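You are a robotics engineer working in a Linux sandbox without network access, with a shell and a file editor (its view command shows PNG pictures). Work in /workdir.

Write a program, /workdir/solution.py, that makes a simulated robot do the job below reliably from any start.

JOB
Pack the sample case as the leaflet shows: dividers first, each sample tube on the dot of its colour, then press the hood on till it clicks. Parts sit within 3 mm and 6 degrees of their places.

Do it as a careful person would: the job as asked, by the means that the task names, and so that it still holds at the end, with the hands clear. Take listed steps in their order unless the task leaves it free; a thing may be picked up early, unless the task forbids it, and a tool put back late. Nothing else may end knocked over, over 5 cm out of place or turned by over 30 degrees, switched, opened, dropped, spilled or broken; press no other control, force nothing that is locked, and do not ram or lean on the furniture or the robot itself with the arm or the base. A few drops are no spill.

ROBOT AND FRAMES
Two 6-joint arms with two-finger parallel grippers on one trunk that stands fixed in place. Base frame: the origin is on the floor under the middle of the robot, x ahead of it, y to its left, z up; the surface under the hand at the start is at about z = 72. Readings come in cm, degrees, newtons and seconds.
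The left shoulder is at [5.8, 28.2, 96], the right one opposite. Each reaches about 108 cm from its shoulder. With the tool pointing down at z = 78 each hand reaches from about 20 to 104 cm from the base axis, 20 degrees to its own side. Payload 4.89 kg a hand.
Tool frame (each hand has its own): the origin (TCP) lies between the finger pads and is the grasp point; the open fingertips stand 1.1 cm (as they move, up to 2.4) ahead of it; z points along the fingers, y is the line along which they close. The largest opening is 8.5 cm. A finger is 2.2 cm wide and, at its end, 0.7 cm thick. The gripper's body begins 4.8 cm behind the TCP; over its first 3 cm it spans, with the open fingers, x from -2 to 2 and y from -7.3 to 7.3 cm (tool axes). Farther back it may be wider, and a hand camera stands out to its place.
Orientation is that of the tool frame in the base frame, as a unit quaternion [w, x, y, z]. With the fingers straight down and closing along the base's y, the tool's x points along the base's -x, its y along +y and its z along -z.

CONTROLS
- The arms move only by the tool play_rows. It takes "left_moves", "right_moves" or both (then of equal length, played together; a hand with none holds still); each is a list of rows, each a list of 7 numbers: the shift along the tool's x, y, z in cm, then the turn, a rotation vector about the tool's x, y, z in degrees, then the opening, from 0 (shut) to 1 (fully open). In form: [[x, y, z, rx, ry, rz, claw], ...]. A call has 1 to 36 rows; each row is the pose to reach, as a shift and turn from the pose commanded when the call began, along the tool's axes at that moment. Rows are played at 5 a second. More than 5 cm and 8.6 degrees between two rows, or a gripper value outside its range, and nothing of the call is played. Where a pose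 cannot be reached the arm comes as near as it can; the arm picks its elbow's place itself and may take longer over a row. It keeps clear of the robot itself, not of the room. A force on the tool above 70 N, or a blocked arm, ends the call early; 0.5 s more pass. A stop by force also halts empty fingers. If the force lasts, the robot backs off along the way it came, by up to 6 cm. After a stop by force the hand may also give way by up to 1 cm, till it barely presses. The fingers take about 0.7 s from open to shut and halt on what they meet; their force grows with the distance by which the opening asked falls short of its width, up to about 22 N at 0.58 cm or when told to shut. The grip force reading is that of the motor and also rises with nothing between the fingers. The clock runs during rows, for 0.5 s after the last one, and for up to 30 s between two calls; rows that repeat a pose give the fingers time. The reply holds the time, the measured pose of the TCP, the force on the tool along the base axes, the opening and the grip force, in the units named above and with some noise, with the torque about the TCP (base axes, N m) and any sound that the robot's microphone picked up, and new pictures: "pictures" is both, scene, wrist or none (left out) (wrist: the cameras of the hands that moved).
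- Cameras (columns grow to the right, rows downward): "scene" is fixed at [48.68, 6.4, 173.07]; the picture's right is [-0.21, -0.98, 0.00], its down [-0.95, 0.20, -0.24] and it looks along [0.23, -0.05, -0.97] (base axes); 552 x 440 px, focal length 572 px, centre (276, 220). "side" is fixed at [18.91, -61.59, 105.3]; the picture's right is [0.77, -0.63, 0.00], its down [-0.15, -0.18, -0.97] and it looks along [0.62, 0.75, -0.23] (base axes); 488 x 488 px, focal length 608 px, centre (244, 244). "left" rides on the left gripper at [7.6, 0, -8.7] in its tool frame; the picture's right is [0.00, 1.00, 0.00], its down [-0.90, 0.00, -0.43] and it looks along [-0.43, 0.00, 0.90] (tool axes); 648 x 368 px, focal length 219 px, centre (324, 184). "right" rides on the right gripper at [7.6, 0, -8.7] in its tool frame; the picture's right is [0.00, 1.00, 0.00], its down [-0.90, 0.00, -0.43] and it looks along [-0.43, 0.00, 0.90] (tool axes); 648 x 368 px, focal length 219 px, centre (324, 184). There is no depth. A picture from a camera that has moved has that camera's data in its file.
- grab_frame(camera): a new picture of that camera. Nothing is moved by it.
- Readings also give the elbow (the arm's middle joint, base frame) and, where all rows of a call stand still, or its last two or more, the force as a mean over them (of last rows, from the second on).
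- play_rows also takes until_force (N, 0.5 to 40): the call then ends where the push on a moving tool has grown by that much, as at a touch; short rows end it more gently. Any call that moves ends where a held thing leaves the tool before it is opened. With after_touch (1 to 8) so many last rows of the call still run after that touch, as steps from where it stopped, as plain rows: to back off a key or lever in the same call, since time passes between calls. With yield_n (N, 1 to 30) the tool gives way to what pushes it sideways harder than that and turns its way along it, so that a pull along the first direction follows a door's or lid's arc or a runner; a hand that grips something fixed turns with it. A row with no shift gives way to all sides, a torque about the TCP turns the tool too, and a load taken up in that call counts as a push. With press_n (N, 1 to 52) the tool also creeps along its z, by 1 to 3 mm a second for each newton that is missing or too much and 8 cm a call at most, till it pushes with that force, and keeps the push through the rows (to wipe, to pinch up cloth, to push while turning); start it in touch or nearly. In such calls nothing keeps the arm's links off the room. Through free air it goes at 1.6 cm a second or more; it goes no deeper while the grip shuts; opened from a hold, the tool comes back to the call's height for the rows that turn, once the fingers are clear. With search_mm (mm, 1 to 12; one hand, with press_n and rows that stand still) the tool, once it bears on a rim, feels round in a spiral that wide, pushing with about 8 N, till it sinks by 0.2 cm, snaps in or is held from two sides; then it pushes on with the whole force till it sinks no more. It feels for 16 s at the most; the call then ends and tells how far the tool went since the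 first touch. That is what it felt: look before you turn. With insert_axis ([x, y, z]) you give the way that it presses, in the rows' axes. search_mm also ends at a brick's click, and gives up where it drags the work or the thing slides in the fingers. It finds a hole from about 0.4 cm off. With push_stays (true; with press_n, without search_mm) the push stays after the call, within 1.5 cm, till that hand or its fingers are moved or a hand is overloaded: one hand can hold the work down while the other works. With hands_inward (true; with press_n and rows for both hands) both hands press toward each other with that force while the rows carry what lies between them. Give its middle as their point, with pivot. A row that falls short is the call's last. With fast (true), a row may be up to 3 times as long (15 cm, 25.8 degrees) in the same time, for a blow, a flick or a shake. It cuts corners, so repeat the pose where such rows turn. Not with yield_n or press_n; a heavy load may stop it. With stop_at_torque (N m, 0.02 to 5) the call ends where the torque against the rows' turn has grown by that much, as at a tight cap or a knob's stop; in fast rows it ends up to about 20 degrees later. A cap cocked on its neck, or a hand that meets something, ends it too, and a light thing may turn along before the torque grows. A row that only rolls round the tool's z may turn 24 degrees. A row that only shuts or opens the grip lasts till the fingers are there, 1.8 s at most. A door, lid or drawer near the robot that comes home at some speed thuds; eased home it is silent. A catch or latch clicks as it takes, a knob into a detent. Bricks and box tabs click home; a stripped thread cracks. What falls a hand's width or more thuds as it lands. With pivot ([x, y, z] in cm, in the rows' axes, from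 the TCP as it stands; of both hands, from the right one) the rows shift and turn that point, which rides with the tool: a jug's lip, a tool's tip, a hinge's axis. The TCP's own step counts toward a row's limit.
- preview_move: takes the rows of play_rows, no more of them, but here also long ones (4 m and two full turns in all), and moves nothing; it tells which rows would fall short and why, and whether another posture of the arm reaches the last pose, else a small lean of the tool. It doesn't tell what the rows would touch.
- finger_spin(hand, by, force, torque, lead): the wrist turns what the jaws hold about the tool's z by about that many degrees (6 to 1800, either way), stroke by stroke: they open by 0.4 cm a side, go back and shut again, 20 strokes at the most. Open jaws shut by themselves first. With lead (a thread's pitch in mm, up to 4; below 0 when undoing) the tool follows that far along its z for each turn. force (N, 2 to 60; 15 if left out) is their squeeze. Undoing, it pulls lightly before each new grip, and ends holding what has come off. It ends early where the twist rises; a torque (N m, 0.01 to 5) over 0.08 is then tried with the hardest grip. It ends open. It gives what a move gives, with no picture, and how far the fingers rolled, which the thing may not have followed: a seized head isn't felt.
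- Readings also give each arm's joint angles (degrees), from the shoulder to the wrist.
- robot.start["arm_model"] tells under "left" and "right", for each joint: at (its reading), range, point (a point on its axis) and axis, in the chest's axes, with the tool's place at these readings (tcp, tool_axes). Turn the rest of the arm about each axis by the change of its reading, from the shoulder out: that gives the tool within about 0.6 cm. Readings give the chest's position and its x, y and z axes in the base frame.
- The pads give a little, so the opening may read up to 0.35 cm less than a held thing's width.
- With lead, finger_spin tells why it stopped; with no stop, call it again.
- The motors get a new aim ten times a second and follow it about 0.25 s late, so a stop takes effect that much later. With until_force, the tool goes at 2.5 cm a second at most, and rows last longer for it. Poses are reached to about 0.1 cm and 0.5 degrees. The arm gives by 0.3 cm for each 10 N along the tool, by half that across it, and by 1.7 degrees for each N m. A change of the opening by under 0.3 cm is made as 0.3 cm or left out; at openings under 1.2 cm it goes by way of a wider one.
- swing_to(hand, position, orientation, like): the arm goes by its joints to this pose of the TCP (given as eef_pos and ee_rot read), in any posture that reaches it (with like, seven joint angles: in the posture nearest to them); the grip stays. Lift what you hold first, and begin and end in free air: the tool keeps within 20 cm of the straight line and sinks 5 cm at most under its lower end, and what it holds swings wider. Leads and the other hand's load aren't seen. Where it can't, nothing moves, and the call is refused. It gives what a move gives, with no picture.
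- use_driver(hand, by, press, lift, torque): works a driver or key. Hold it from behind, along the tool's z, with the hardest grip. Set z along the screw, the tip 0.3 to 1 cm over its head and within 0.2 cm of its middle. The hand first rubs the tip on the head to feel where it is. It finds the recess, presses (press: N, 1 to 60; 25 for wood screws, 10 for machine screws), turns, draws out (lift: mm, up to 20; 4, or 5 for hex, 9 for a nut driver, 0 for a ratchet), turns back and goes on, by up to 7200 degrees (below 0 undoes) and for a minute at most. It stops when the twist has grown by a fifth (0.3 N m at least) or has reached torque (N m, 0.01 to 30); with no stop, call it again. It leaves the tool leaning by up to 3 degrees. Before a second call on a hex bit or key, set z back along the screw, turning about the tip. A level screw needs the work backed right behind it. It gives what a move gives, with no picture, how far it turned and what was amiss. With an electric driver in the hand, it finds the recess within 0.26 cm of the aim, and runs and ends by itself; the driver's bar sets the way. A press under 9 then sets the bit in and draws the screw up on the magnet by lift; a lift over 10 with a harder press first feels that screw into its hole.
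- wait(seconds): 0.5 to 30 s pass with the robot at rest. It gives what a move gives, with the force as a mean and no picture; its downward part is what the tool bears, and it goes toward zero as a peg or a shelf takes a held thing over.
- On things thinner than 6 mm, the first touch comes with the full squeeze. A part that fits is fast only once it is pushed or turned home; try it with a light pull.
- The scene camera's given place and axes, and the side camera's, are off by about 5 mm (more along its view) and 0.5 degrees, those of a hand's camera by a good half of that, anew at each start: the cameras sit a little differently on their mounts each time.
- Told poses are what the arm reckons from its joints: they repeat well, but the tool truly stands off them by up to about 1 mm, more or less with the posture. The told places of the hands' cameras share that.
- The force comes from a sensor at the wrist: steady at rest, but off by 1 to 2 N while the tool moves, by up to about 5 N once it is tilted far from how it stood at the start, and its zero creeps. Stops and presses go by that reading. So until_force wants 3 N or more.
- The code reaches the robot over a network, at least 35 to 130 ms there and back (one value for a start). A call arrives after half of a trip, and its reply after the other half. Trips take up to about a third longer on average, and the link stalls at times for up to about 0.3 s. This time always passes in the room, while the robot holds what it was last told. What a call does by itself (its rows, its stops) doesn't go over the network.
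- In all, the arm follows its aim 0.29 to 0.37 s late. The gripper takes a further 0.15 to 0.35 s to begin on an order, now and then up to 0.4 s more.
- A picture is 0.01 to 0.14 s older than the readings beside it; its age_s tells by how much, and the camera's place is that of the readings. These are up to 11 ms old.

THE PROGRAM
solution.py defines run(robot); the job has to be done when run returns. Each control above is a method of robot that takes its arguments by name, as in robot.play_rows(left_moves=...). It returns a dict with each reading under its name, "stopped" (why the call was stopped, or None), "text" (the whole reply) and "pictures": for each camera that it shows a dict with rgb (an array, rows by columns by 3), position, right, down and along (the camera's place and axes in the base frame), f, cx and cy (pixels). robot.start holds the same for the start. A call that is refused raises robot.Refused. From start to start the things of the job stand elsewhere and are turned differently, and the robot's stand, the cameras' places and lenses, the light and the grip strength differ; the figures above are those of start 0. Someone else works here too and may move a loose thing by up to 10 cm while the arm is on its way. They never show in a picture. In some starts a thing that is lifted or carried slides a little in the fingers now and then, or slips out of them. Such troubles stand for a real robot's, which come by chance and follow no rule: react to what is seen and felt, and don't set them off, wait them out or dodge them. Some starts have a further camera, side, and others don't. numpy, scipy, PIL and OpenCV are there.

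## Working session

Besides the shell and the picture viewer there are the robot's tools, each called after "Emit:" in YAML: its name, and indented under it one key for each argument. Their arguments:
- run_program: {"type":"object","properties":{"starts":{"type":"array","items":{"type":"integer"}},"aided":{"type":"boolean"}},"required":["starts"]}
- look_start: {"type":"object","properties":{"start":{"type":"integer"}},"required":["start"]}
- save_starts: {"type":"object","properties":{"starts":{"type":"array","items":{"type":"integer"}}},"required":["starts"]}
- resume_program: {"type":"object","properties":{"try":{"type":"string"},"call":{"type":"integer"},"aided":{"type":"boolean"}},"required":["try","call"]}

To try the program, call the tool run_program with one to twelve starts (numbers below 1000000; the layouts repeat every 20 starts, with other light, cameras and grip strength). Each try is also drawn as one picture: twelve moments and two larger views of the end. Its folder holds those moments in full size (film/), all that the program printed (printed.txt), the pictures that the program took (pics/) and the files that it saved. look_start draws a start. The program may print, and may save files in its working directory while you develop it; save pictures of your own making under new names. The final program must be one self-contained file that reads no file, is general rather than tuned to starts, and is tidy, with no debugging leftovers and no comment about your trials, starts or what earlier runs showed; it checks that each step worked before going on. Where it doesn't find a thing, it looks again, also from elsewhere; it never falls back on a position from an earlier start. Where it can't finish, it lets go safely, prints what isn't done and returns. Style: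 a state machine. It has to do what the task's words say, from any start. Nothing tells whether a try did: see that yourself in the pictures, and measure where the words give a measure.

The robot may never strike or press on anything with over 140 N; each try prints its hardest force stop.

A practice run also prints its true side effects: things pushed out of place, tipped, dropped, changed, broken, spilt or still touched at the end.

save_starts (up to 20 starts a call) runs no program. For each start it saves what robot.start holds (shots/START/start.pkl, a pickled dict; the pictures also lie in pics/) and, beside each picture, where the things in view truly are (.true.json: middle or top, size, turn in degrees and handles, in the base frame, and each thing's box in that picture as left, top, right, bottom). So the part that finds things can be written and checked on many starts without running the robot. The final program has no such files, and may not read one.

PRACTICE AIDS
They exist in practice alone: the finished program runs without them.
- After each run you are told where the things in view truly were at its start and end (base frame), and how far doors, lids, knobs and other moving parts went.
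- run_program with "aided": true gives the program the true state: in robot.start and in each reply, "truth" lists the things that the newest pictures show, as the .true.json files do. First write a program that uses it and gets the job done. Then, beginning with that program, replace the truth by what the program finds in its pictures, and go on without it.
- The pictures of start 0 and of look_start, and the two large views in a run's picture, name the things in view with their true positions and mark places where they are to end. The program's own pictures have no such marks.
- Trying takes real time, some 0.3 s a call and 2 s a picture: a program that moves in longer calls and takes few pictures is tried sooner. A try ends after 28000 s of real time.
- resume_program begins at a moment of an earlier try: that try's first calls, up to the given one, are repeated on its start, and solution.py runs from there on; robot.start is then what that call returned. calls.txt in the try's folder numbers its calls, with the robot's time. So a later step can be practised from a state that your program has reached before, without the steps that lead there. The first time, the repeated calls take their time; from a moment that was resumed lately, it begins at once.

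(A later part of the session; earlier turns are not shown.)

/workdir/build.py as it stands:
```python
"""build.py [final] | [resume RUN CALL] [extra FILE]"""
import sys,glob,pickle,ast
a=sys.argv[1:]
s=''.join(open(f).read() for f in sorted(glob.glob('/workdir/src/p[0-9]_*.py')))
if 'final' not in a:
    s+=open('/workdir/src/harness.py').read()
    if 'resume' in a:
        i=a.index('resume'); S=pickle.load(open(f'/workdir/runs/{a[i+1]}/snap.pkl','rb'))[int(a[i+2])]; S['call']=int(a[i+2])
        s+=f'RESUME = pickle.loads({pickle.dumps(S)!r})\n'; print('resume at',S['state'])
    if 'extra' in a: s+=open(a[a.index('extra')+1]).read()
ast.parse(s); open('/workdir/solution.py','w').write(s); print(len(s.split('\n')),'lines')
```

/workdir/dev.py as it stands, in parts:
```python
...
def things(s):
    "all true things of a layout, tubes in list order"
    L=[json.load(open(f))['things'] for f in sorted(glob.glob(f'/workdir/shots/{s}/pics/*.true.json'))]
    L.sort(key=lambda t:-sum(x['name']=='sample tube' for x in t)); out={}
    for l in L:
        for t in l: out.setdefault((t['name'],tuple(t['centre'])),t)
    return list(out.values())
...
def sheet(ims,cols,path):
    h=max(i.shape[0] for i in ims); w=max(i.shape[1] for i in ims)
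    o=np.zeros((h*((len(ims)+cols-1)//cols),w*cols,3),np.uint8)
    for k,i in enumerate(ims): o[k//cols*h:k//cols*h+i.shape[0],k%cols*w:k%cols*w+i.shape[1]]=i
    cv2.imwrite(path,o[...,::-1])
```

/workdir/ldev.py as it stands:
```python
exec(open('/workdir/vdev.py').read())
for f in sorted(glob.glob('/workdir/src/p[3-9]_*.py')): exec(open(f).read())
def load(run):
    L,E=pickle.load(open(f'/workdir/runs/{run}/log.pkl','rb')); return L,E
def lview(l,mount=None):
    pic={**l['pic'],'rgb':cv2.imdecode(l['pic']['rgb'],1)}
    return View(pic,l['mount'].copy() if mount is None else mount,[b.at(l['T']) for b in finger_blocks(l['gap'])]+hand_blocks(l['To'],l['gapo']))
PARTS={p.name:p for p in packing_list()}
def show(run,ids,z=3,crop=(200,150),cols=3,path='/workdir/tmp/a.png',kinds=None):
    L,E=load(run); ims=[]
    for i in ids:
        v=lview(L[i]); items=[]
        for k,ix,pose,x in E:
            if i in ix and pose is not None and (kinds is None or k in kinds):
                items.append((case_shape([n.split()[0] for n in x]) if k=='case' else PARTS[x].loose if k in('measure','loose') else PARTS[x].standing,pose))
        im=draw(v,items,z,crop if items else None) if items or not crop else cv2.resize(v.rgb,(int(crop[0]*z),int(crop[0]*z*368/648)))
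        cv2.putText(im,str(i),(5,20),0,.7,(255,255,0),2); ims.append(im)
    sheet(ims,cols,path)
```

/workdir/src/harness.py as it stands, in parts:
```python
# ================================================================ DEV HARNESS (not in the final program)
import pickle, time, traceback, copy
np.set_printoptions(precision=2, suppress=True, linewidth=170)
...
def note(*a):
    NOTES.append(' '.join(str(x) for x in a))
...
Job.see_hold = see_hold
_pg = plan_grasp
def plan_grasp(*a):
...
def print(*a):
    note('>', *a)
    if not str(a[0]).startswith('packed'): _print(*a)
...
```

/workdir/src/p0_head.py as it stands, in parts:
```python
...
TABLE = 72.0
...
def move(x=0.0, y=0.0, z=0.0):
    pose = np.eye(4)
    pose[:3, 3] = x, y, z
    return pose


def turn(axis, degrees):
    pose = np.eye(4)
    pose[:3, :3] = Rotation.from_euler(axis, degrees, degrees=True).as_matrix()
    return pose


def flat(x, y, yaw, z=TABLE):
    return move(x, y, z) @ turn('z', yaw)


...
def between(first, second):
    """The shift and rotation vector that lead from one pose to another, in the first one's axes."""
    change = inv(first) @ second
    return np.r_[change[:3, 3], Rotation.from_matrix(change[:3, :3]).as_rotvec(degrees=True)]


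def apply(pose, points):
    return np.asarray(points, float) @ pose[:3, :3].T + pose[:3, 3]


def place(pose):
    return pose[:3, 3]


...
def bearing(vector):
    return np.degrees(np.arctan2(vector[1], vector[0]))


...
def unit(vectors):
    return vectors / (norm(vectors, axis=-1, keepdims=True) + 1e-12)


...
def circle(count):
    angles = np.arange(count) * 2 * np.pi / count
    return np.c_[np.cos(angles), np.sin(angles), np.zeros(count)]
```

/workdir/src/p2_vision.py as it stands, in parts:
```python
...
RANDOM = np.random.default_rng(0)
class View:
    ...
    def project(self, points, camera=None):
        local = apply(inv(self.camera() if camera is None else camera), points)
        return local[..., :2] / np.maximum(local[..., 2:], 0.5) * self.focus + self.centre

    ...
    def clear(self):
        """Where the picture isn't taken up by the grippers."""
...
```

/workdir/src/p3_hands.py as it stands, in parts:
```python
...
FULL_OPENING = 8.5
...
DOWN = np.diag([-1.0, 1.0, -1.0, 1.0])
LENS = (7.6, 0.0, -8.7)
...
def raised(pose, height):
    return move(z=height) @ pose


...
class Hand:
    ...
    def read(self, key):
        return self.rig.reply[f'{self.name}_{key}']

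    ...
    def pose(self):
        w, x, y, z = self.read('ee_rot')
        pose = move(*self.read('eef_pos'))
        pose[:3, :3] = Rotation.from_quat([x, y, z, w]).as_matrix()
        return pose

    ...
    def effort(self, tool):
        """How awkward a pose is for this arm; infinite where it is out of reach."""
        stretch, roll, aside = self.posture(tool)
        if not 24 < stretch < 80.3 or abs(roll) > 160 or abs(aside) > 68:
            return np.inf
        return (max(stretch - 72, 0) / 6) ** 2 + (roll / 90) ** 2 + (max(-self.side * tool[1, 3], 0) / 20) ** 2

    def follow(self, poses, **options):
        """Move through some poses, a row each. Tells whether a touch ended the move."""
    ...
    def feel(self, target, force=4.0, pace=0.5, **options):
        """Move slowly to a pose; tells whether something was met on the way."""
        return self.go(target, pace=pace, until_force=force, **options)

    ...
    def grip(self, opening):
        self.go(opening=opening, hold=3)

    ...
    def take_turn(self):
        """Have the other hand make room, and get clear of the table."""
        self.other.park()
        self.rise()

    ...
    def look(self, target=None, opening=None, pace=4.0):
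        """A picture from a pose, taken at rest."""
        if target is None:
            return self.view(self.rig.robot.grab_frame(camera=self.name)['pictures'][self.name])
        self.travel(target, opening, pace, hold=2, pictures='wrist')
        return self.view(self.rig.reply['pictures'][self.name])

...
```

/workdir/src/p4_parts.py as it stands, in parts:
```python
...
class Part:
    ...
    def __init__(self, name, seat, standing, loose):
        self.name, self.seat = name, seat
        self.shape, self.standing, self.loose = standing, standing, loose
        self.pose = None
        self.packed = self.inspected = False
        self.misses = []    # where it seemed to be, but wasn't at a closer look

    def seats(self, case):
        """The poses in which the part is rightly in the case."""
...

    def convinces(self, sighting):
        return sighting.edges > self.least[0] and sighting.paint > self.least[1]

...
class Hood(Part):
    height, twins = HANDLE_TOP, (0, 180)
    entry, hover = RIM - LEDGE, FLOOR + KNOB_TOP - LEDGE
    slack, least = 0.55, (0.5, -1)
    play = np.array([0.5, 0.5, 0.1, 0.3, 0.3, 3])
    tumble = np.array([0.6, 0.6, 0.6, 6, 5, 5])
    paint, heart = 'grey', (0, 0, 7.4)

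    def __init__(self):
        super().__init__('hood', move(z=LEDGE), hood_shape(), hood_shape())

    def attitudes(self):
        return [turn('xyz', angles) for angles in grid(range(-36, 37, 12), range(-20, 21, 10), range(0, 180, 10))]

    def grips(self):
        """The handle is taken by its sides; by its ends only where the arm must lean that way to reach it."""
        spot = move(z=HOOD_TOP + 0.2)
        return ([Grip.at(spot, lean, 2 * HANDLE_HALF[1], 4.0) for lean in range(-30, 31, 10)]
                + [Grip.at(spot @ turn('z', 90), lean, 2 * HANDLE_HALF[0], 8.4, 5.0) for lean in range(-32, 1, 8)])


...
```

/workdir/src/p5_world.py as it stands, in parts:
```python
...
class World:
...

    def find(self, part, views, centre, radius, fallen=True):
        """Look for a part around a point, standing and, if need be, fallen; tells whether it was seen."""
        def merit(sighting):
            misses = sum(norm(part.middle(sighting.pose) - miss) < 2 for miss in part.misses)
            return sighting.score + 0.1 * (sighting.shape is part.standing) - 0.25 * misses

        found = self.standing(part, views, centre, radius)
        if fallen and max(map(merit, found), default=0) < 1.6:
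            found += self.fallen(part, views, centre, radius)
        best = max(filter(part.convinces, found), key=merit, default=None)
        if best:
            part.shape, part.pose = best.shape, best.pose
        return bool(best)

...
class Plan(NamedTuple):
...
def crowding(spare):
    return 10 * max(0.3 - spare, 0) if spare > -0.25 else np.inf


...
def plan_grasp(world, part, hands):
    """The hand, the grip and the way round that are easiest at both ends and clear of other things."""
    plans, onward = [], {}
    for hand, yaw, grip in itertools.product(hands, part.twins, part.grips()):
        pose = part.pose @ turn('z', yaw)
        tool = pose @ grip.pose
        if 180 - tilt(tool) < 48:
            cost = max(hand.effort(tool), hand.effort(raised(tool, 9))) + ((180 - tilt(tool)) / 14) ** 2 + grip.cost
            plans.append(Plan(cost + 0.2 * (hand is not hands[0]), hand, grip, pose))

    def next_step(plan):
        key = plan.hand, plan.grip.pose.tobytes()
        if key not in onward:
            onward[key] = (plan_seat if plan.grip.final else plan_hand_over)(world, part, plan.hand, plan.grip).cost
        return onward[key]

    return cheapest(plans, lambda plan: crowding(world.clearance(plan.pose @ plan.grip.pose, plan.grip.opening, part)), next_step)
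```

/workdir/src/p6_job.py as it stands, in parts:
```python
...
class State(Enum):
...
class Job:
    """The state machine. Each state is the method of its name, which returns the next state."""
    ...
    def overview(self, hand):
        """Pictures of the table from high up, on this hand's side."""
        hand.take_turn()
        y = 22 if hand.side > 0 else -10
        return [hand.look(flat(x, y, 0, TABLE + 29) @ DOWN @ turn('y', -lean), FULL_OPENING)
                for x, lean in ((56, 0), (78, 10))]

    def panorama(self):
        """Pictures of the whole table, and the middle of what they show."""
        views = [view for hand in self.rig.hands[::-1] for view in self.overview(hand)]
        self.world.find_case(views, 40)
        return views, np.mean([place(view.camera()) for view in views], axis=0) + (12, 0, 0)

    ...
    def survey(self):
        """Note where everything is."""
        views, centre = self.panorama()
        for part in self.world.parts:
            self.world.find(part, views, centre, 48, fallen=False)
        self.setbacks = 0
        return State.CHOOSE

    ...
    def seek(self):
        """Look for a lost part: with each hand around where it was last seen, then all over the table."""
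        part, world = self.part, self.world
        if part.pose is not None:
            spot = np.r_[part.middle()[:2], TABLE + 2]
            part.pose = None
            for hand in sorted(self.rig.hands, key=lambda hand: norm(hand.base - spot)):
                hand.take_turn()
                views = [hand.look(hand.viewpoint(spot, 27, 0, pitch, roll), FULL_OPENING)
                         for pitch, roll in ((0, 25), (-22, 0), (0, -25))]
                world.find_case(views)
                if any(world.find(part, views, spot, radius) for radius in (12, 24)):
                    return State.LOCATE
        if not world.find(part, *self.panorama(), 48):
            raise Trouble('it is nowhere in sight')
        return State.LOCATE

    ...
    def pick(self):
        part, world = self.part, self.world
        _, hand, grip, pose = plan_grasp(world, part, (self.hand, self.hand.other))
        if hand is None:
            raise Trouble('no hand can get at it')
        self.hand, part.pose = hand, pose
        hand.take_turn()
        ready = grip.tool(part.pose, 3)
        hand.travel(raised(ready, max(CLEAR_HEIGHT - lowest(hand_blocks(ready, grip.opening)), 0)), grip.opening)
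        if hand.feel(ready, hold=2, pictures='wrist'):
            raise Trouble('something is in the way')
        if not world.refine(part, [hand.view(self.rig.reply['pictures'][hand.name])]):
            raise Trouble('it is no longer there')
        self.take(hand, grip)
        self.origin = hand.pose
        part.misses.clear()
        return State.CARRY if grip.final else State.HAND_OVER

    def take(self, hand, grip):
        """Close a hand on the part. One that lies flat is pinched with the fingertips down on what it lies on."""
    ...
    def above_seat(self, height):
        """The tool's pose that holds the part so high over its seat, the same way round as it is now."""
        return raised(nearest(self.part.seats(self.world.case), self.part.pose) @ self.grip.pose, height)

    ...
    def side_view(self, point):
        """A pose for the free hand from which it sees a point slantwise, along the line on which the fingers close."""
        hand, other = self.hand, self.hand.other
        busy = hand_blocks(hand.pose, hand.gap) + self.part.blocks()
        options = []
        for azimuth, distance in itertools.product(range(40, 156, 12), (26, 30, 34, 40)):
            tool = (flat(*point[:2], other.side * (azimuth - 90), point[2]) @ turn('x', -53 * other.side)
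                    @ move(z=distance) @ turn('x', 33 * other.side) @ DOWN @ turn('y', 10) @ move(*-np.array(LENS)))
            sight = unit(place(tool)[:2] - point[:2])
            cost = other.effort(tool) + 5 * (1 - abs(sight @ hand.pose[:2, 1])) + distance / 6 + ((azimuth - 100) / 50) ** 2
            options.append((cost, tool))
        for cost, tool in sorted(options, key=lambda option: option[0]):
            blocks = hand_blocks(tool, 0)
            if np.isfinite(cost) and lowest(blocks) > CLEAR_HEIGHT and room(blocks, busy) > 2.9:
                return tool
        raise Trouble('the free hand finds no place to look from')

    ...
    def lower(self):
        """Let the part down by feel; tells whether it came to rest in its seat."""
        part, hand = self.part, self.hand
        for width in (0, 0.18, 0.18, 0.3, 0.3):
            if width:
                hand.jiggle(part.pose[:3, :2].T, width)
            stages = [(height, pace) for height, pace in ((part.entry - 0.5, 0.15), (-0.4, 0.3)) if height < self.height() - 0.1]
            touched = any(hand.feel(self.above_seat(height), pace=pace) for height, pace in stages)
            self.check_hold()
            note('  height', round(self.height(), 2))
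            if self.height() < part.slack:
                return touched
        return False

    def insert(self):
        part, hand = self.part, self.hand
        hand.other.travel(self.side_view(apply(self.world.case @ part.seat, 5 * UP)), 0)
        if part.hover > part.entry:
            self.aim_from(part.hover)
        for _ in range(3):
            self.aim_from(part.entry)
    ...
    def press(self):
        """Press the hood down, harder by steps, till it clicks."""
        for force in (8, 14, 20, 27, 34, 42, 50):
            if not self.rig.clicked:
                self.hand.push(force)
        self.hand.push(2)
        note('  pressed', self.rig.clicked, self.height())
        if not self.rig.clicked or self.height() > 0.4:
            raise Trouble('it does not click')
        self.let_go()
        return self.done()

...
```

```bash
cd /workdir && sed -n '1,40p;255,290p' runs/014_start104/notes.txt | cut -c1-200; python - <<'E'
exec(open('ldev.py').read())
L,E=load('014_start104')
for i,l in enumerate(L):
    if l['state'] in('survey','seek'):
        print(i,l['state'],l['hand'],place(l['T']),[ (t['name'][:25],t['centre']) for t in (l['truth'] or []) if 'tube' in t['name'] and t['centre'][0]>85][:4])
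E
```

```text
CALIBRATE  right #0 t=0
  mounts [-0.16  0.29 -0.34 -0.1   0.1   0.66] [0. 0. 0. 0. 0. 0.] 0.94+0.69 0.99+0.92 0.93+0.90 0.92+0.89 0.97+0.75 0.96+0.91 1.00+0.96 [(np.float64(0.93), 'err[ 0.02 -0.02  0.  ] tilt 0.0/0')]
CALIBRATE  right #9 t=25
  mounts [-0.16  0.29 -0.34 -0.1   0.1   0.66] [ 0.19 -0.08 -0.73 -0.43 -0.19  0.41] 1.00+0.96 0.94+0.82 0.98+0.90 0.99+0.91 0.99+0.69 0.97+0.85 0.98+0.93 1.00+0.94 [(np.float64(0.97), 'err[0.01 0.   
SURVEY  right #18 t=53
  case [16, 17, 18, 19] 0.07 .97+.77 err[0.07 0.03 0.03] tilt 0.0/0
  find long divider [16, 17, 18, 19] True .87+.60 .87+.60 .99+.70 .53+.36 .55+.38 .54+.40 err[ 0.03 -0.08 -0.01] tilt 2.0/0
  find first short divider [16, 17, 18, 19] True .87+.60 1.00+.79 .97+.73 .97+.74 err[-0.08 -0.11 -0.07] tilt 1.1/0
  find second short divider [16, 17, 18, 19] True .92+.60 .97+.73 .97+.74 err[ 0.01 -0.04 -0.03] tilt 0.8/0
  find third short divider [16, 17, 18, 19] True .92+.60 .97+.74 err[-0.09 -0.05 -0.05] tilt 1.9/0
  find black tube [16, 17, 18, 19] True .82+.56 err[ 0.26 -0.01 -0.  ] tilt 2.2/0
  find red tube [16, 17, 18, 19] True .78+.52 err[ 0.27  0.19 -0.2 ] tilt 2.5/0
  find yellow tube [16, 17, 18, 19] True .75+.84 err[ 0.23  0.1  -0.07] tilt 3.4/0
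  find blue tube [16, 17, 18, 19] True .78+.79 err[ 0.09 -0.06 -0.03] tilt 1.9/0
  find purple tube [16, 17, 18, 19] True .79+.72 err[ 0.31 -0.05 -0.1 ] tilt 3.3/0
  find orange tube [16, 17, 18, 19] True .74+.80 err[ 0.31  0.01 -0.05] tilt 3.5/0
  find green tube [16, 17, 18, 19] True .77+.78 err[ 0.34  0.03 -0.03] tilt 4.0/0
  find white tube [16, 17, 18, 19] False .82+.32 .42+.27 .72+.31 
  find hood [16, 17, 18, 19] True .93+.47 .94+.47 .63+.33 .93+.48 .38+.19 .30+.01 err[ 0.07 -0.07 -0.08] tilt 0.5/0
CHOOSE  right #23 t=68
LOCATE long divider right #23 t=68
  plan ('left', 'cost 2.1 slant 2 width 0.3', True) cpu 0.2
  find long divider [20, 21] True .97+.87 .99+.90 err[ 0.04 -0.08  0.07] tilt 0.2/0
PICK long divider left #25 t=83
  plan ('left', 'cost 0.8 slant 0 width 0.3', True) cpu 0.1
  refine long divider [22] True 1.00+.97 err[ 0.05 -0.11  0.02] tilt 0.2/0
CARRY long divider left #30 t=94
  case [23] 0.06 .92+.67 err[0.02 0.   0.03] tilt 0.0/0
INSERT long divider left #32 t=100
  case [24, 25] 0.02 .96+.61 err[-0.   -0.01  0.03] tilt 0.0/0
  hold [24, 25] 0.92+0.22 0.92+0.22 slid [ 0.03 -0.02  0.01  0.4   0.41 -0.29] err[-0.04 -0.1   0.03] tilt 0.5/0
   #39 l [71.84 11.83 75.91] F [0.4, -0.8, 1.6] T [0.08, 0.06, 0.01] gap 0.28 stopped in row 9 (left hand): force was asked; the commanded []
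  height 0.02
CHECK long divider left #39 t=114
  case [26, 27] 0.05 .96+.43 .96+.43 err[-0.02 -0.05  0.05] tilt 0.0/0
  refine long divider [26, 27] True 1.00+.77 err[-0.01 -0.12 -0.02] tilt 0.5/0
  confirm True [ 0.03 -0.03  0.03 -0.54 -0.1  -0.09]
> packed the long divider
CHOOSE long divider left #43 t=120
LOCATE first short divider left #43 t=120
  case [123] 0.04 .90+.89 err[-0.02 -0.03  0.05] tilt 0.0/0
INSERT green tube left #278 t=583
  case [124, 125] 0.05 .85+.69 err[ 0.01 -0.06  0.05] tilt 0.0/0
  hold [124, 125] 0.70+0.36 0.70+0.36 slid [ 0.04 -0.03  0.19  0.14  0.    0.  ] err[ 0.07 -0.05  0.02] tilt 0.1/0
  case [126, 127] 0.03 .83+.67 err[-0.01 -0.06  0.05] tilt 0.0/0
  hold [126, 127] 0.77+0.28 0.73+0.30 slid [-0.05 -0.01  0.02  0.05  0.17  0.  ] err[ 0.07 -0.11  0.08] tilt 0.2/0
   #289 l [74.06  9.8  80.13] F [0.3, -0.4, 0.7] T [0.04, -0.02, 0.01] gap 1.6 stopped in row 9 (left hand): force was asked; the commanded []
  height 0.06
CHECK green tube left #289 t=602
  case [128, 129] 0.03 .84+.71 err[-0.03 -0.06  0.05] tilt 0.0/0
  refine green tube [128, 129] True .79+.76 err[ 0.02 -0.06  0.02] tilt 0.5/0
  confirm True [ 0.06  0.02  0.04  0.35 -0.38  0.  ]
> packed the green tube
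CHOOSE green tube left #293 t=607
SEEK white tube left #293 t=607
  case [130, 131, 132, 133] 0.07 .85+.74 err[ 0.03 -0.01  0.05] tilt 0.0/0
  fallen 0.45+0.50 0.46+0.44 0.40+0.47
  find white tube [130, 131, 132, 133] False .78+.32 .45+.32 .42+.30 .29+.39 .41+.44 .33+.40 .35+.43 
TROUBLE it is nowhere in sight
> seek white tube: it is nowhere in sight
RECOVER white tube left #299 t=623
SEEK white tube left #299 t=623
  case [134, 135, 136, 137] 0.01 .86+.74 err[ 0.02 -0.01  0.05] tilt 0.0/0
  fallen 0.48+0.51 0.48+0.39 0.40+0.46
  find white tube [134, 135, 136, 137] False .78+.32 .44+.30 .40+.28 .37+.48 .39+.40 .43+.37 .47+.53 
TROUBLE it is nowhere in sight
> seek white tube: it is nowhere in sight
RECOVER white tube left #305 t=645
SEEK white tube left #305 t=645
  case [138, 139, 140, 141] 0.03 .84+.74 err[0.02 0.02 0.05] tilt 0.0/0
  fallen 0.44+0.44 0.41+0.43 0.38+0.45
  find white tube [138, 139, 140, 141] True .80+.36 .44+.29 .36+.19 .43+.41 .41+.45 .39+.43 .43+.43 err[ 0.48  0.13 -0.19] tilt 1.8/0
LOCATE white tube left #311 t=668
  plan ('left', 'cost 0.7 slant 10 width 1.6', True) cpu 0.1
  find white tube [142, 143] True .86+.91 .33+.52 .29+.56 err[-0.01 -0.04 -0.01] tilt 0.5/0
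PICK white tube left #313 t=679
16 survey right [ 56.01 -10.01 100.96] [('sample tube', [92.9, 38.8, 75.3]), ('sample tube', [88.3, 22.8, 75.3])]
17 survey right [ 77.98 -10.01 100.97] [('sample tube', [92.9, 38.8, 75.3]), ('sample tube', [88.3, 22.8, 75.3])]
18 survey left [ 55.99  21.99 100.96] [('sample tube', [92.9, 38.8, 75.3]), ('sample tube', [88.3, 22.8, 75.3])]
19 survey left [ 78.03  22.03 100.95] [('sample tube', [92.9, 38.8, 75.3]), ('sample tube', [88.3, 22.8, 75.3])]
57 seek left [55.97 33.   90.64] [('sample tube', [92.9, 38.8, 75.3]), ('sample tube', [88.3, 22.8, 75.3])]
58 seek left [46.14 29.58 91.6 ] [('sample tube', [92.9, 38.8, 75.3]), ('sample tube', [88.3, 22.8, 75.3])]
59 seek left [48.6  19.34 90.59] [('sample tube', [92.9, 38.8, 75.3]), ('sample tube', [88.3, 22.8, 75.3])]
130 seek right [ 55.92 -10.   100.9 ] [('sample tube', [92.9, 38.8, 75.3])]
131 seek right [ 77.95 -10.11 100.93] [('sample tube', [92.9, 38.8, 75.3])]
132 seek left [ 56.03  22.01 100.92] [('sample tube', [92.9, 38.8, 75.3])]
133 seek left [ 78.05  22.04 100.99] [('sample tube', [92.9, 38.8, 75.3])]
134 seek right [ 55.92 -10.06 100.91] [('sample tube', [92.9, 38.8, 75.3])]
135 seek right [ 78.   -10.03 100.9 ] [('sample tube', [92.9, 38.8, 75.3])]
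136 seek left [ 56.    21.98 100.97] [('sample tube', [92.9, 38.8, 75.3])]
137 seek left [ 78.05  21.98 100.93] [('sample tube', [92.9, 38.8, 75.3])]
138 seek right [ 56.01  -9.96 100.86] [('sample tube', [92.9, 38.8, 75.3])]
139 seek right [ 78.01 -10.03 100.92] [('sample tube', [92.9, 38.8, 75.3])]
140 seek left [ 55.99  21.99 100.99] [('sample tube', [92.9, 38.8, 75.3])]
141 seek left [ 78.03  22.06 100.96] [('sample tube', [92.9, 38.8, 75.3])]
```

```bash
cd /workdir && python - <<'E'
exec(open('ldev.py').read())
L,E=load('014_start104')
ims=[]
for i in (16,17,18,19):
    v=lview(L[i]); 
    im=v.rgb.copy(); p=v.project(np.array([[92.9,38.8,77.]]))[0]; cv2.circle(im,tuple(p.astype(int).tolist()),20,(255,0,0),1); ims.append(im)
sheet(ims,2,'/workdir/tmp/a.png')
# where do things lie over all layouts
import glob,json
P=[]
for s in range(20):
    for t in things(s): P.append((t['name'],*t['centre'][:2]))
for n in sorted(set(p[0] for p in P)):
    a=np.array([p[1:] for p in P if p[0]==n]); print(n,len(a),a.min(0),a.max(0))
E
```

```text
case hood 20 [74.  -8.8] [93.5 10.1]
divider rack 14 [ 48.2 -22.5] [81.9 -7.5]
long divider 20 [ 48.5 -18.1] [82.2 -3. ]
loose plunger 5 [79.6 30.2] [89.6 40.2]
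sample case 20 [54.1 -2. ] [78.1 13.2]
sample tube 160 [41.9 -7.8] [99.2 46.4]
short divider 60 [ 47.9 -26.9] [82. -6.]
small spring 1 [75.4 47.5] [75.4 47.5]
thumb nut 20 [57.  30.7] [77.  40.7]
```

View /workdir/tmp/a.png

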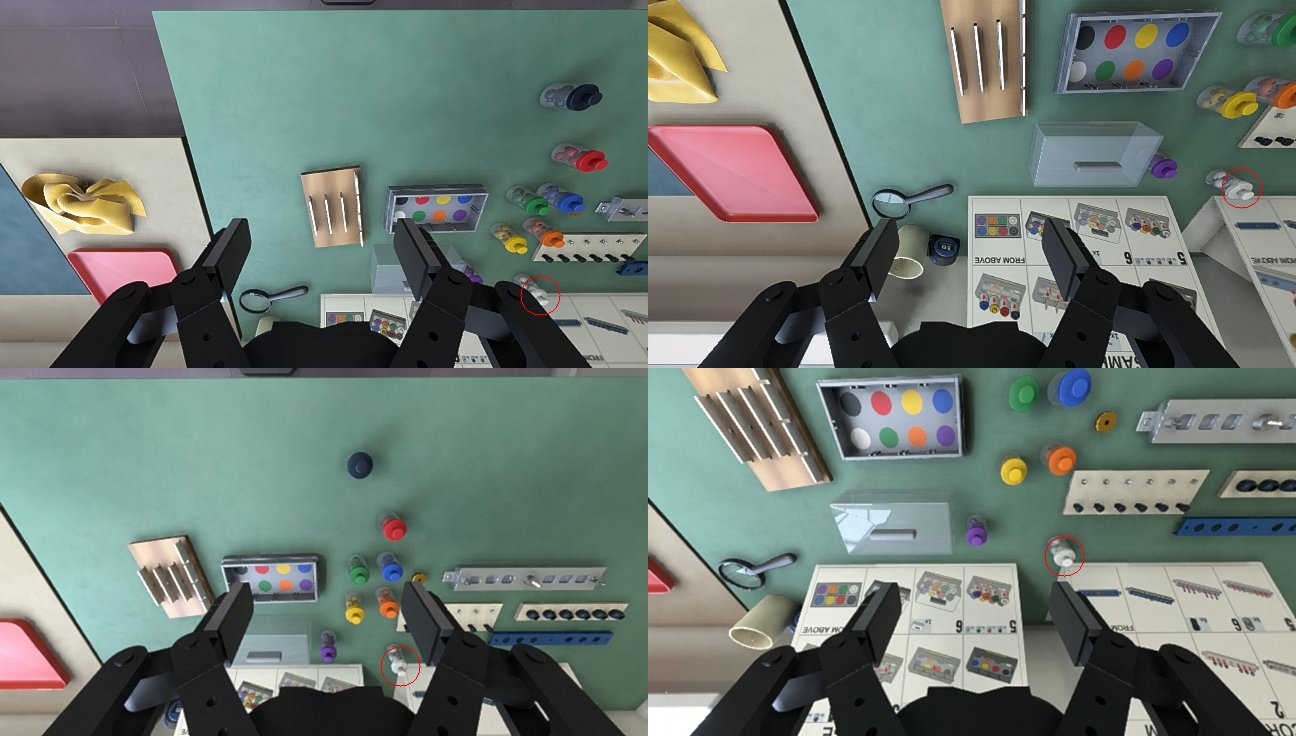

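```bash
cd /workdir && sed -n '40,110p' runs/014_start109/notes.txt | cut -c1-210; python summ2.py 014
```

```text
LOCATE first short divider right #44 t=118
  plan ('right', 'cost 0.6 slant 1 width 0.3', True) cpu 0.0
  find first short divider [28, 29] True 1.00+.94 .49+.00 1.00+.93 err[-0.09  0.06  0.1 ] tilt 0.4/0
PICK first short divider right #47 t=125
  plan ('right', 'cost 0.5 slant 0 width 0.3', True) cpu 0.0
  refine first short divider [30] True 1.00+.86 err[-0.11  0.08  0.15] tilt 0.3/0
CARRY first short divider right #52 t=135
  case [31] 0.05 .95+.93 err[-0.08  0.03  0.06] tilt 0.0/0
INSERT first short divider right #54 t=140
  case [32, 33] 0.03 .90+.51 err[-0.05  0.02  0.06] tilt 0.0/0
  hold [32, 33] 0.96+0.29 0.90+0.42 slid [-0.02 -0.02  0.01 -0.24 -0.04  0.22] err[-0.01  0.01  0.08] tilt 0.3/0
   #60 r [68.41  4.1  78.47] F [0.8, 0.1, -0.8] T [-0.02, 0.1, -0.01] gap 0.28 stopped in row 7 (right hand): force was asked; the commande []
  height 2.55
   #63 r [68.41  4.08 77.14] F [1.0, -0.1, -0.7] T [-0.01, 0.09, 0.02] gap 0.28 stopped in row 5 (right hand): force was asked; the commande []
  height 1.22
   #65 r [68.43  4.1  77.05] F [1.0, -0.4, -0.6] T [-0.04, 0.04, 0.0] gap 0.28 stopped in row 3 (right hand): force was asked; the commande []
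  height 1.13
   #67 r [68.43  4.11 76.94] F [0.9, -1.1, -1.1] T [0.0, 0.05, 0.01] gap 0.28 stopped in row 2 (right hand): force was asked; the commande []
  height 1.02
   #69 r [68.41  4.11 76.84] F [0.7, -0.7, -0.6] T [-0.06, 0.03, 0.02] gap 0.28 stopped in row 3 (right hand): force was asked; the commande []
  height 0.92
  case [34, 35] 0.09 .90+.50 err[-0.1   0.09  0.06] tilt 0.0/0
  hold [34, 35] 0.93+0.31 0.88+0.36 slid [-0.    0.03 -0.03 -0.22 -1.35 -0.1 ] err[-0.07 -0.    0.16] tilt 1.4/3
   #75 r [68.37  4.28 78.5 ] F [0.8, -0.4, -0.4] T [0.06, 0.09, -0.01] gap 0.28 stopped in row 7 (right hand): force was asked; the commande []
  height 2.6
   #78 r [68.46  4.3  76.24] F [0.4, 0.0, 0.9] T [0.0, 0.08, -0.01] gap 0.28 stopped in row 9 (right hand): force was asked; the commande []
  height 0.34
   #80 r [68.47  4.28 76.13] F [1.2, -0.4, 0.9] T [-0.01, 0.07, -0.01] gap 0.28 stopped in row 3 (right hand): force was asked; the commande []
  height 0.23
CHECK first short divider right #80 t=192
  case [36, 37] 0.09 .94+.57 err[-0.01  0.02  0.06] tilt 0.0/0
  refine first short divider [36, 37] True .99+.81 err[-0.03  0.01  0.08] tilt 0.1/0
  confirm True [ 0.05  0.02  0.02 -0.08 -0.07  0.14]
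> packed the first short divider
CHOOSE first short divider right #84 t=196
LOCATE second short divider right #84 t=196
  plan ('right', 'cost 0.5 slant 0 width 0.3', True) cpu 0.0
  find second short divider [38, 39] True 1.00+.89 .84+.00 .78+.00 1.00+.93 err[-0.06  0.06  0.06] tilt 1.1/0
PICK second short divider right #87 t=205
  plan ('right', 'cost 0.7 slant 1 width 0.3', True) cpu 0.0
  refine second short divider [40] True 1.00+.84 err[-0.04  0.08  0.16] tilt 0.9/0
CARRY second short divider right #92 t=217
  case [41] 0.06 .91+.89 err[-0.03 -0.03  0.06] tilt 0.0/0
INSERT second short divider right #94 t=222
  case [42, 43] 0.04 .93+.68 err[-0.01  0.    0.06] tilt 0.0/0
  hold [42, 43] 0.94+0.52 0.94+0.52 slid [ 0.13  0.   -0.22 -0.3  -1.84  0.05] err[-0.02  0.02  0.02] tilt 1.8/2
   #101 r [72.68  4.   76.12] F [0.9, -0.4, 1.4] T [0.03, 0.05, 0.04] gap 0.28 stopped in row 9 (right hand): force was asked; the commande []
  height 0.04
CHECK second short divider right #101 t=236
  case [44, 45] 0.02 .93+.68 err[-0.02  0.01  0.06] tilt 0.0/0
  refine second short divider [44, 45] True 1.00+.79 err[-0.09  0.07  0.08] tilt 0.3/0
  confirm True [-0.03 -0.04  0.02 -0.27 -0.16  0.02]
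> packed the second short divider
CHOOSE second short divider right #105 t=240
LOCATE third short divider right #105 t=240
  plan ('right', 'cost 0.7 slant 0 width 0.3', True) cpu 0.0
  find third short divider [46, 47] True 1.00+.92 .86+-.00 .92+.00 .53+.00 1.00+.94 err[-0.    0.01  0.09] tilt 0.2/0
PICK third short divider right #108 t=248
  plan ('right', 'cost 0.7 slant 0 width 0.3', True) cpu 0.0
  refine third short divider [48] True 1.00+.82 err[-0.01  0.01  0.13] tilt 0.6/0
CARRY third short divider right #113 t=257
  case [49] 0.06 .93+.85 err[-0.02 -0.05  0.06] tilt 0.0/0
INSERT third short divider right #115 t=263
  case [50, 51] 0.02 .92+.60 err[-0.03 -0.03  0.06] tilt 0.0/0
  hold [50, 51] 0.79+0.51 0.97+0.51 slid [ 0.15 -0.01 -0.35 -0.37 -4.35  0.02] err[-0.08  0.1   0.04] tilt 4.1/4
   #122 r [76.87  3.98 76.1 ] F [0.2, -0.1, 0.8] T [0.02, 0.05, 0.0] gap 0.28 stopped in row 9 (right hand): force was asked; the commande []
  height -0.02
CHECK third short divider right #122 t=276
  case [52, 53] 0.01 .96+.58 err[-0.02 -0.02  0.06] tilt 0.0/0
  refine third short divider [52, 53] True 1.00+.84 err[-0.01  0.01  0.08] tilt 0.5/0
  confirm True [-0.03 -0.02  0.02 -0.52 -0.13  0.35]
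014_start100 > The case is packed and shut. snap [-4.6, 2.2, 19.3] catch 
014_start101 > The case is packed and shut. snap [-9.5, 6.2, 27.3] catch white:2.48
014_start102 > The case is packed and shut. snap [-7.8, -4.1, 32.8] catch first:2.58
014_start103 > The case is packed and shut. snap [-9.7, 3.8, 32.9] catch second:2.55
014_start104 > The case is packed and shut. snap [-6.7, 2.6, 25.3] catch first:2.6
014_start105 > The case is packed and shut. snap [-8.8, 5.4, 26.1] catch 
014_start106 > The case is packed and shut. snap [-3.3, -4.9, 19.7] catch second:2.54 third:2.67
014_start107 > The case is packed and shut. snap [-9.1, -3.9, 34.3] catch second:2.6 second:1.28
014_start108 > The case is packed and shut. snap [-3.1, 4.1, 18.9] catch 
014_start109 > The case is packed and shut. snap [-5.8, 2.9, 33.3] catch first:2.55 first:1.22 first:1.13 first:1.02 first:0.92 first:2.6 first:0.34
```

```bash
cd /workdir && grep -n "TROUBLE" runs/014_start106/notes.txt; awk '/PICK first short|PICK second short/{f=1} f{print; n++} n>75{exit}' runs/014_start106/notes.txt | cut -c1-190 | sed -n '1,80p'
```

```text
48:TROUBLE it slipped out of the fingers
63:TROUBLE the fingers met something
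PICK first short divider right #47 t=132
  plan ('right', 'cost 2.0 slant 13 width 0.3', True) cpu 0.1
  refine first short divider [30] True 1.00+.91 err[ 0.08 -0.07 -0.04] tilt 0.7/0
CARRY first short divider right #52 t=142
   #54 r [ 79.26 -13.23  85.11] F [-0.7, -0.1, -0.6] T [0.01, -0.14, -0.01] gap 0.0 stopped in row 4 (right hand): the held thing left the tool; []
TROUBLE it slipped out of the fingers
> carry first short divider: it slipped out of the fingers
RECOVER first short divider right #54 t=146
SEEK first short divider right #54 t=146
  case [31, 32, 33] 0.05 .93+.73 err[ 0.1  -0.04 -0.07] tilt 0.0/0
  fallen 0.98+0.72 0.88+0.72 0.98+0.72 0.87+0.72 0.88+0.72 0.98+0.72
  find first short divider [31, 32, 33] True 1.00+.92 .63+.03 .74+.00 .51+.74 .98+.72 .58+.64 .51+.69 err[ 0.06 -0.12 -0.02] tilt 89.6/90 LOOSE
LOCATE first short divider right #57 t=153
  plan ('right', 'cost 27.4 slant 1 width 2.5', False) cpu 0.3
  fallen 0.99+0.66 0.82+0.66 0.97+0.67 0.98+0.67 0.68+0.74 0.55+0.75
  find first short divider [34, 35] True 1.00+.91 .79+.02 .65+.00 .46+.74 .51+.59 .44+.75 .64+.75 err[ 0.09 -0.08 -0.02] tilt 90.7/90 LOOSE
PICK first short divider right #59 t=162
  plan ('right', 'cost 27.5 slant 1 width 2.5', False) cpu 0.5
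  refine first short divider [36] True 1.00+.55 err[ 0.08 -0.12 -0.04] tilt 90.6/90
   #63 r [ 80.69 -18.64  77.24] F [-0.3, 0.1, 0.4] T [-0.07, -0.08, 0.0] gap 3.48 stopped in row 5 (right hand): force was asked; the commande []
TROUBLE the fingers met something
> pick first short divider: the fingers met something
RECOVER first short divider right #63 t=174
SEEK first short divider right #64 t=176
  case [37, 38, 39] 0.02 .93+.68 err[ 0.11 -0.04 -0.07] tilt 0.0/0
  fallen 0.98+0.74 0.84+0.74 0.85+0.74 0.98+0.74 0.71+0.77 0.98+0.75
  find first short divider [37, 38, 39] True 1.00+.90 .80+.02 .74+-.00 .51+.71 .97+.74 .74+.77 .68+.69 err[ 0.06 -0.13  0.05] tilt 88.9/90 LOOSE
LOCATE first short divider right #67 t=182
  plan ('right', 'cost 27.2 slant 1 width 2.5', False) cpu 0.5
  fallen 0.90+0.73 0.88+0.73 0.99+0.68 0.85+0.68 0.67+0.61 0.68+0.61
  find first short divider [40, 41] True 1.00+.91 .79+.02 .64+.00 .74+.67 .52+.73 .49+.65 .44+.75 err[ 0.08 -0.1   0.01] tilt 91.7/90 LOOSE
PICK first short divider right #69 t=193
  plan ('right', 'cost 27.5 slant 2 width 8.0', False) cpu 0.6
  refine first short divider [42] True .96+.98 err[ 0.03 -0.12 -0.01] tilt 90.8/90
HAND_OVER first short divider right #75 t=211
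  hold [43, 44] 0.93+0.60 0.94+0.60 slid [-0.02  0.08 -0.19  1.2  -0.57 -0.47] err[-0.02 -0.21 -0.05] tilt 51.0/49
  hold [45, 46] 0.91+0.56 0.93+0.56 slid [ 0.01  0.05 -0.03  0.14 -0.09  0.03] err[-0.04 -0.35 -0.03] tilt 51.2/49
CARRY first short divider left #87 t=233
  case [47] 0.13 .91+.67 err[ 0.03  0.05 -0.07] tilt 0.0/0
INSERT first short divider left #89 t=239
  case [48, 49] 0.08 .84+.63 err[ 0.04 -0.03 -0.07] tilt 0.0/0
  hold [48, 49] 0.77+0.49 0.90+0.50 slid [ 0.06  0.13  0.29 -0.21  0.66  0.09] err[-0.03 -0.1  -0.04] tilt 0.7/1
   #96 l [80.12  3.91 75.73] F [-1.3, 0.2, 1.0] T [-0.07, -0.2, -0.03] gap 0.28 stopped in row 9 (left hand): force was asked; the commanded []
  height 0.0
CHECK first short divider left #96 t=253
  case [50, 51] 0.09 .93+.74 err[ 0.04 -0.04 -0.07] tilt 0.0/0
  refine first short divider [50, 51] True .98+.84 err[ 0.03 -0.04 -0.03] tilt 0.6/0
  confirm True [ 0.02  0.03  0.04  0.61 -0.03 -0.39]
> packed the first short divider
CHOOSE first short divider left #100 t=258
LOCATE second short divider left #100 t=258
  plan ('right', 'cost 1.3 slant 2 width 0.3', True) cpu 0.0
  find second short divider [52, 53] True 1.00+.96 .89+.01 .61+.00 1.00+.97 err[ 0.01 -0.08  0.03] tilt 0.9/0
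PICK second short divider right #103 t=267
  plan ('right', 'cost 0.7 slant 1 width 0.3', True) cpu 0.0
  refine second short divider [54] True 1.00+.94 err[-0.   -0.06  0.03] tilt 1.1/0
CARRY second short divider right #108 t=278
  case [55] 0.07 .90+.72 err[ 0.09 -0.09 -0.07] tilt 0.0/0
INSERT second short divider right #110 t=282
  case [56, 57] 0.02 .85+.44 .74+.46 err[ 0.07 -0.11 -0.07] tilt 0.0/0
  hold [56, 57] 0.79+0.34 0.80+0.34 slid [-0.08 -0.02 -0.01  0.13  0.24  0.21] err[-0.04 -0.1  -0.1 ] tilt 0.2/0
   #116 r [80.29 -0.37 78.36] F [-0.8, 0.3, -1.1] T [-0.03, -0.08, -0.02] gap 0.28 stopped in row 7 (right hand): force was asked; the commande []
  height 2.54
   #119 r [80.29 -0.4  75.86] F [-0.6, 0.8, 0.1] T [-0.12, -0.14, -0.03] gap 0.28 stopped in row 9 (right hand): force was asked; the commande []
  height 0.04
CHECK second short divider right #119 t=303
  case [58, 59] 0.07 .86+.52 err[ 0.03 -0.11 -0.07] tilt 0.0/0
  refine second short divider [58, 59] True 1.00+.80 err[ 0.05 -0.13 -0.03] tilt 0.6/0
  confirm True [ 0.01 -0.03  0.03 -0.61  0.03 -0.1 ]
> packed the second short divider
CHOOSE second short divider right #123 t=308
LOCATE third short divider right #123 t=308
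  plan ('right', 'cost 0.6 slant 2 width 0.3', True) cpu 0.0
  find third short divider [60, 61] True 1.00+.92 .81+.02 .87+.00 .80+.00 .81+.95 err[-0.    0.15  0.07] tilt 1.2/11
PICK third short divider right #126 t=317
  plan ('right', 'cost 0.5 slant 1 width 0.3', True) cpu 0.0
```

```bash
cd /workdir && cp -r src old/src_ctx5 && python - <<'E'
import re
def sub(f,a,b,n=1):
    s=open('src/'+f).read(); assert s.count(a)>=1,(f,a); open('src/'+f,'w').write(s.replace(a,b) if n==0 else s.replace(a,b,n))
# lenient far looks
sub('p4_parts.py','''    def convinces(self, sighting):
        return sighting.edges > self.least[0] and sighting.paint > self.least[1]''','''    def convinces(self, sighting, doubt=0.0):
        return sighting.edges > self.least[0] * (1 - doubt / 3) and sighting.paint > self.least[1] * (1 - doubt)''')
sub('p4_parts.py',"least = 0.55, (0.5, -1)","least = 0.55, (0.5, -9)")
sub('p4_parts.py','''        self.misses = []    # where it seemed to be, but wasn't at a closer look
''','''        self.misses = []     # where it seemed to be, but wasn't at a closer look
        self.fumbles = []    # the tool's poses at which it could not be taken
''')
sub('p5_world.py','''    def find(self, part, views, centre, radius, fallen=True):
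        """Look for a part around a point, standing and, if need be, fallen; tells whether it was seen."""''','''    def find(self, part, views, centre, radius, fallen=True, doubt=0.0):
        """Look for a part around a point, standing and, if need be, fallen; tells whether it was seen.

        Some doubt is allowed where a closer look will follow.
        """''')
sub('p5_world.py',"best = max(filter(part.convinces, found), key=merit, default=None)","best = max((sighting for sighting in found if part.convinces(sighting, doubt)), key=merit, default=None)")
sub('p6_job.py',"self.world.find(part, views, centre, 48, fallen=False)","self.world.find(part, views, centre, 48, fallen=False, doubt=0.4)")
sub('p6_job.py',"if not world.find(part, *self.panorama(), 48):","if not world.find(part, *self.panorama(), 48, doubt=0.4):")
sub('p6_job.py','''        """Pictures of the table from high up, on this hand's side."""
        hand.take_turn()
        y = 22 if hand.side > 0 else -10
        return [hand.look(flat(x, y, 0, TABLE + 29) @ DOWN @ turn('y', -lean), FULL_OPENING)
                for x, lean in ((56, 0), (78, 10))]''','''        """Pictures of the table from high up, on this hand's side; from other places after each setback."""
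        hand.take_turn()
        y = 6 + hand.side * (16, 26, 8)[self.setbacks % 3]
        return [hand.look(flat(x, y, 0, TABLE + (29, 24)[self.setbacks % 2]) @ DOWN @ turn('y', -lean), FULL_OPENING)
                for x, lean in ((56, 0), (78, 10))]''')
# side view
sub('p6_job.py','''        for azimuth, distance in itertools.product(range(40, 156, 12), (26, 30, 34, 40)):
            tool = (flat(*point[:2], other.side * (azimuth - 90), point[2]) @ turn('x', -53 * other.side)
                    @ move(z=distance) @ turn('x', 33 * other.side) @ DOWN @ turn('y', 10) @ move(*-np.array(LENS)))
            sight = unit(place(tool)[:2] - point[:2])
            cost = other.effort(tool) + 5 * (1 - abs(sight @ hand.pose[:2, 1])) + distance / 6 + ((azimuth - 100) / 50) ** 2
            options.append((cost, tool))''','''        for azimuth, distance in itertools.product(range(40, 149, 12), (27, 30, 34, 40)):
            lens = (flat(*point[:2], other.side * (azimuth - 90), point[2]) @ turn('x', -53 * other.side)
                    @ move(z=distance))
            tool = lens @ turn('x', 33 * other.side) @ DOWN @ turn('y', 10) @ move(*-np.array(LENS))
            askew = 1 - abs(unit(place(lens)[:2] - point[:2]) @ hand.pose[:2, 1])
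            options.append((other.effort(tool) + 6 * askew + distance / 6 + RANDOM.uniform(0, self.setbacks), tool))''')
# planner
sub('p5_world.py',"return 10 * max(0.3 - spare, 0) if spare > -0.25 else np.inf","return 10 * max(0.3 - spare, 0) + 40 * max(-spare, 0) if spare > -0.25 else np.inf")
sub('p5_world.py','''            plans.append(Plan(cost + 0.2 * (hand is not hands[0]), hand, grip, pose))''','''            cost += 6 * sum(norm(between(tool, fumble) * (1, 1, 1, 0.15, 0.15, 0.15)) < 1 for fumble in part.fumbles)
            plans.append(Plan(cost + 0.2 * (hand is not hands[0]), hand, grip, pose))''')
sub('p6_job.py','''        self.take(hand, grip)
        self.origin = hand.pose
        part.misses.clear()''','''        part.fumbles.append(grip.tool(part.pose))
        self.take(hand, grip)
        self.origin = hand.pose
        part.misses, part.fumbles = [], []''')
# lower with hops
sub('p6_job.py','''        """Let the part down by feel; tells whether it came to rest in its seat."""
        part, hand = self.part, self.hand
        for width in (0, 0.18, 0.18, 0.3, 0.3):
            if width:
                hand.jiggle(part.pose[:3, :2].T, width)
            stages = [(height, pace) for height, pace in ((part.entry - 0.5, 0.15), (-0.4, 0.3)) if height < self.height() - 0.1]
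            touched = any(hand.feel(self.above_seat(height), pace=pace) for height, pace in stages)
            self.check_hold()
            note('  height', round(self.height(), 2))
            if self.height() < part.slack:
                return touched
        return False
''','''        """Let the part down by feel; tells whether it came to rest in its seat.

        Where it catches on an edge it is jiggled, or eased up and set down a little aside.
        """
        part, hand = self.part, self.hand
        axes = part.pose[:3, :2].T
        for jiggle, aside in ((0, 0), (0.18, 0), (0, (1, 1)), (0, (-1, -1)), (0, (1, -1)), (0, (-1, 1)), (0.3, 0)):
            shift = move(*0.11 * np.multiply(aside, (1, 1)) @ axes)
            if jiggle:
                hand.jiggle(axes, jiggle)
            if aside:
                hand.follow([raised(hand.aim, 0.3)] + 2 * [shift @ self.above_seat(self.height() + 0.3)])
            touched = any(hand.feel(shift @ self.above_seat(height), pace=pace)
                          for height, pace in ((part.entry - 0.5, 0.15), (-0.4, 0.3)) if height < self.height() - 0.1)
            self.check_hold()
            if self.height() < part.slack:
                return touched
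        return False
''')
sub('p6_job.py',"        note('  pressed', self.rig.clicked, self.height())\n","")
s=open('src/harness.py').read()
s=s.replace("_pg = plan_grasp","""_ch = Job.check_hold
def check_hold(j):
    _ch(j)
    if sys._getframe(1).f_code.co_name == 'lower': note('  height', round(j.height(), 2))
Job.check_hold = check_hold
_sv = Job.side_view
def side_view(j, p):
    t = _sv(j, p); d = unit(apply(t, LENS)[:2] - p[:2]); note('  side az %.0f off %.0f' % (bearing(d), np.degrees(np.arccos(min(1, abs(d @ j.hand.pose[:2, 1])))))); return t
Job.side_view = side_view
_pg = plan_grasp""").replace("import pickle, time,","import sys, pickle, time,")
open('src/harness.py','w').write(s)
E
cat > tmp/stop3.py <<'E'
def EXTRA(j):
    old=j.choose
    def choose():
        if j.world.parts[1].packed: return State.STOPPED
        return old()
    j.choose=choose
E
python build.py resume 014_start109 54 extra tmp/stop3.py
```

```text
resume at insert
1717 lines
```

Emit:
resume_program:
  try: "014_start109"
  call: 54
  aided: true

```text
start 109: the program ran to its end; ended at 158 s after 11 calls; force stops 0; side effects: none; picture: runs/015_start109/film.png
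truly, at the start (base frame, cm): sample case middle [72.6, 1.9, 73.5], turned -2.0 degrees; long divider middle [82.2, -14.0, 73.7], turned -3.0 degrees; short divider middle [81.7, -23.0, 73.7], turned -3.0 degrees; short divider middle [81.8, -20.0, 73.7], turned -3.0 degrees; short divider middle [82.0, -17.0, 73.7], turned -3.0 degrees; sample tube middle [99.2, 29.5, 75.3], turned 178.0 degrees; sample tube middle [61.4, 29.4, 75.3], turned -7.0 degrees; sample tube middle [72.3, -7.8, 75.3], turned 118.0 degrees; sample tube middle [76.4, 22.2, 75.3], turned -161.0 degrees; sample tube middle [86.3, 20.3, 75.3], turned -156.0 degrees; sample tube middle [73.9, 15.1, 75.3], turned -27.0 degrees; sample tube middle [56.9, 0.5, 75.3], turned -102.0 degrees; sample tube middle [54.2, 13.1, 75.3], turned -125.0 degrees; case hood middle [92.0, 1.0, 76.1], turned -85.0 degrees; divider rack middle [81.9, -18.5, 72.6], turned -3.0 degrees; thumb nut middle [77.0, 30.7, 72.8], turned 0.0 degrees
truly, at the end (base frame, cm): sample case middle [72.5, 1.9, 73.5], turned -2.0 degrees; long divider middle [72.5, 1.9, 73.7], turned -2.0 degrees; short divider middle [68.3, 2.0, 73.8], turned 88.0 degrees; short divider middle [81.8, -20.0, 73.7], turned -3.0 degrees; short divider middle [82.0, -17.0, 73.7], turned -3.0 degrees; sample tube middle [99.2, 29.5, 75.3], turned 178.0 degrees; sample tube middle [61.4, 29.4, 75.3], turned -7.0 degrees; sample tube middle [72.3, -7.8, 75.3], turned 118.0 degrees; sample tube middle [76.4, 22.2, 75.3], turned -161.0 degrees; sample tube middle [86.3, 20.3, 75.3], turned -156.0 degrees; sample tube middle [73.9, 15.1, 75.3], turned -27.0 degrees; sample tube middle [56.9, 0.5, 75.3], turned -102.0 degrees; sample tube middle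 [54.2, 13.1, 75.3], turned -125.0 degrees; case hood middle [92.0, 1.0, 76.1], turned -85.0 degrees; thumb nut middle [77.0, 30.7, 72.8], turned 0.0 degrees; divider rack middle [81.9, -18.5, 72.6], turned -3.0 degrees
calls 65 pics 4 cpu 1 t 158
```

```bash
cd /workdir && cut -c1-200 runs/015_start109/notes.txt; echo
```

```text
INSERT first short divider right #54 t=140
  side az 148 off 30
  case [0, 1] 0.03 .93+.73 err[-0.06  0.05  0.06] tilt 0.0/0
  hold [0, 1] 0.94+0.52 0.95+0.52 slid [ 0.07 -0.03 -0.02 -0.65 -0.24 -0.01] err[-0.01 -0.    0.06] tilt 0.5/0
   #61 r [68.38  4.03 75.75] F [0.3, -0.1, 0.8] T [-0.02, 0.04, 0.02] gap 0.28 stopped in row 9 (right hand): force was asked; the commande []
  height -0.18
CHECK first short divider right #61 t=153
  case [2, 3] 0.06 .93+.73 err[-0.01  0.05  0.06] tilt 0.0/0
  refine first short divider [2, 3] True 1.00+.82 err[-0.01  0.06 -0.01] tilt 0.6/0
  confirm True [ 0.   -0.02  0.03 -0.62 -0.07  0.05]
> packed the first short divider
```

```bash
cd /workdir && python build.py
```

```text
1710 lines
```

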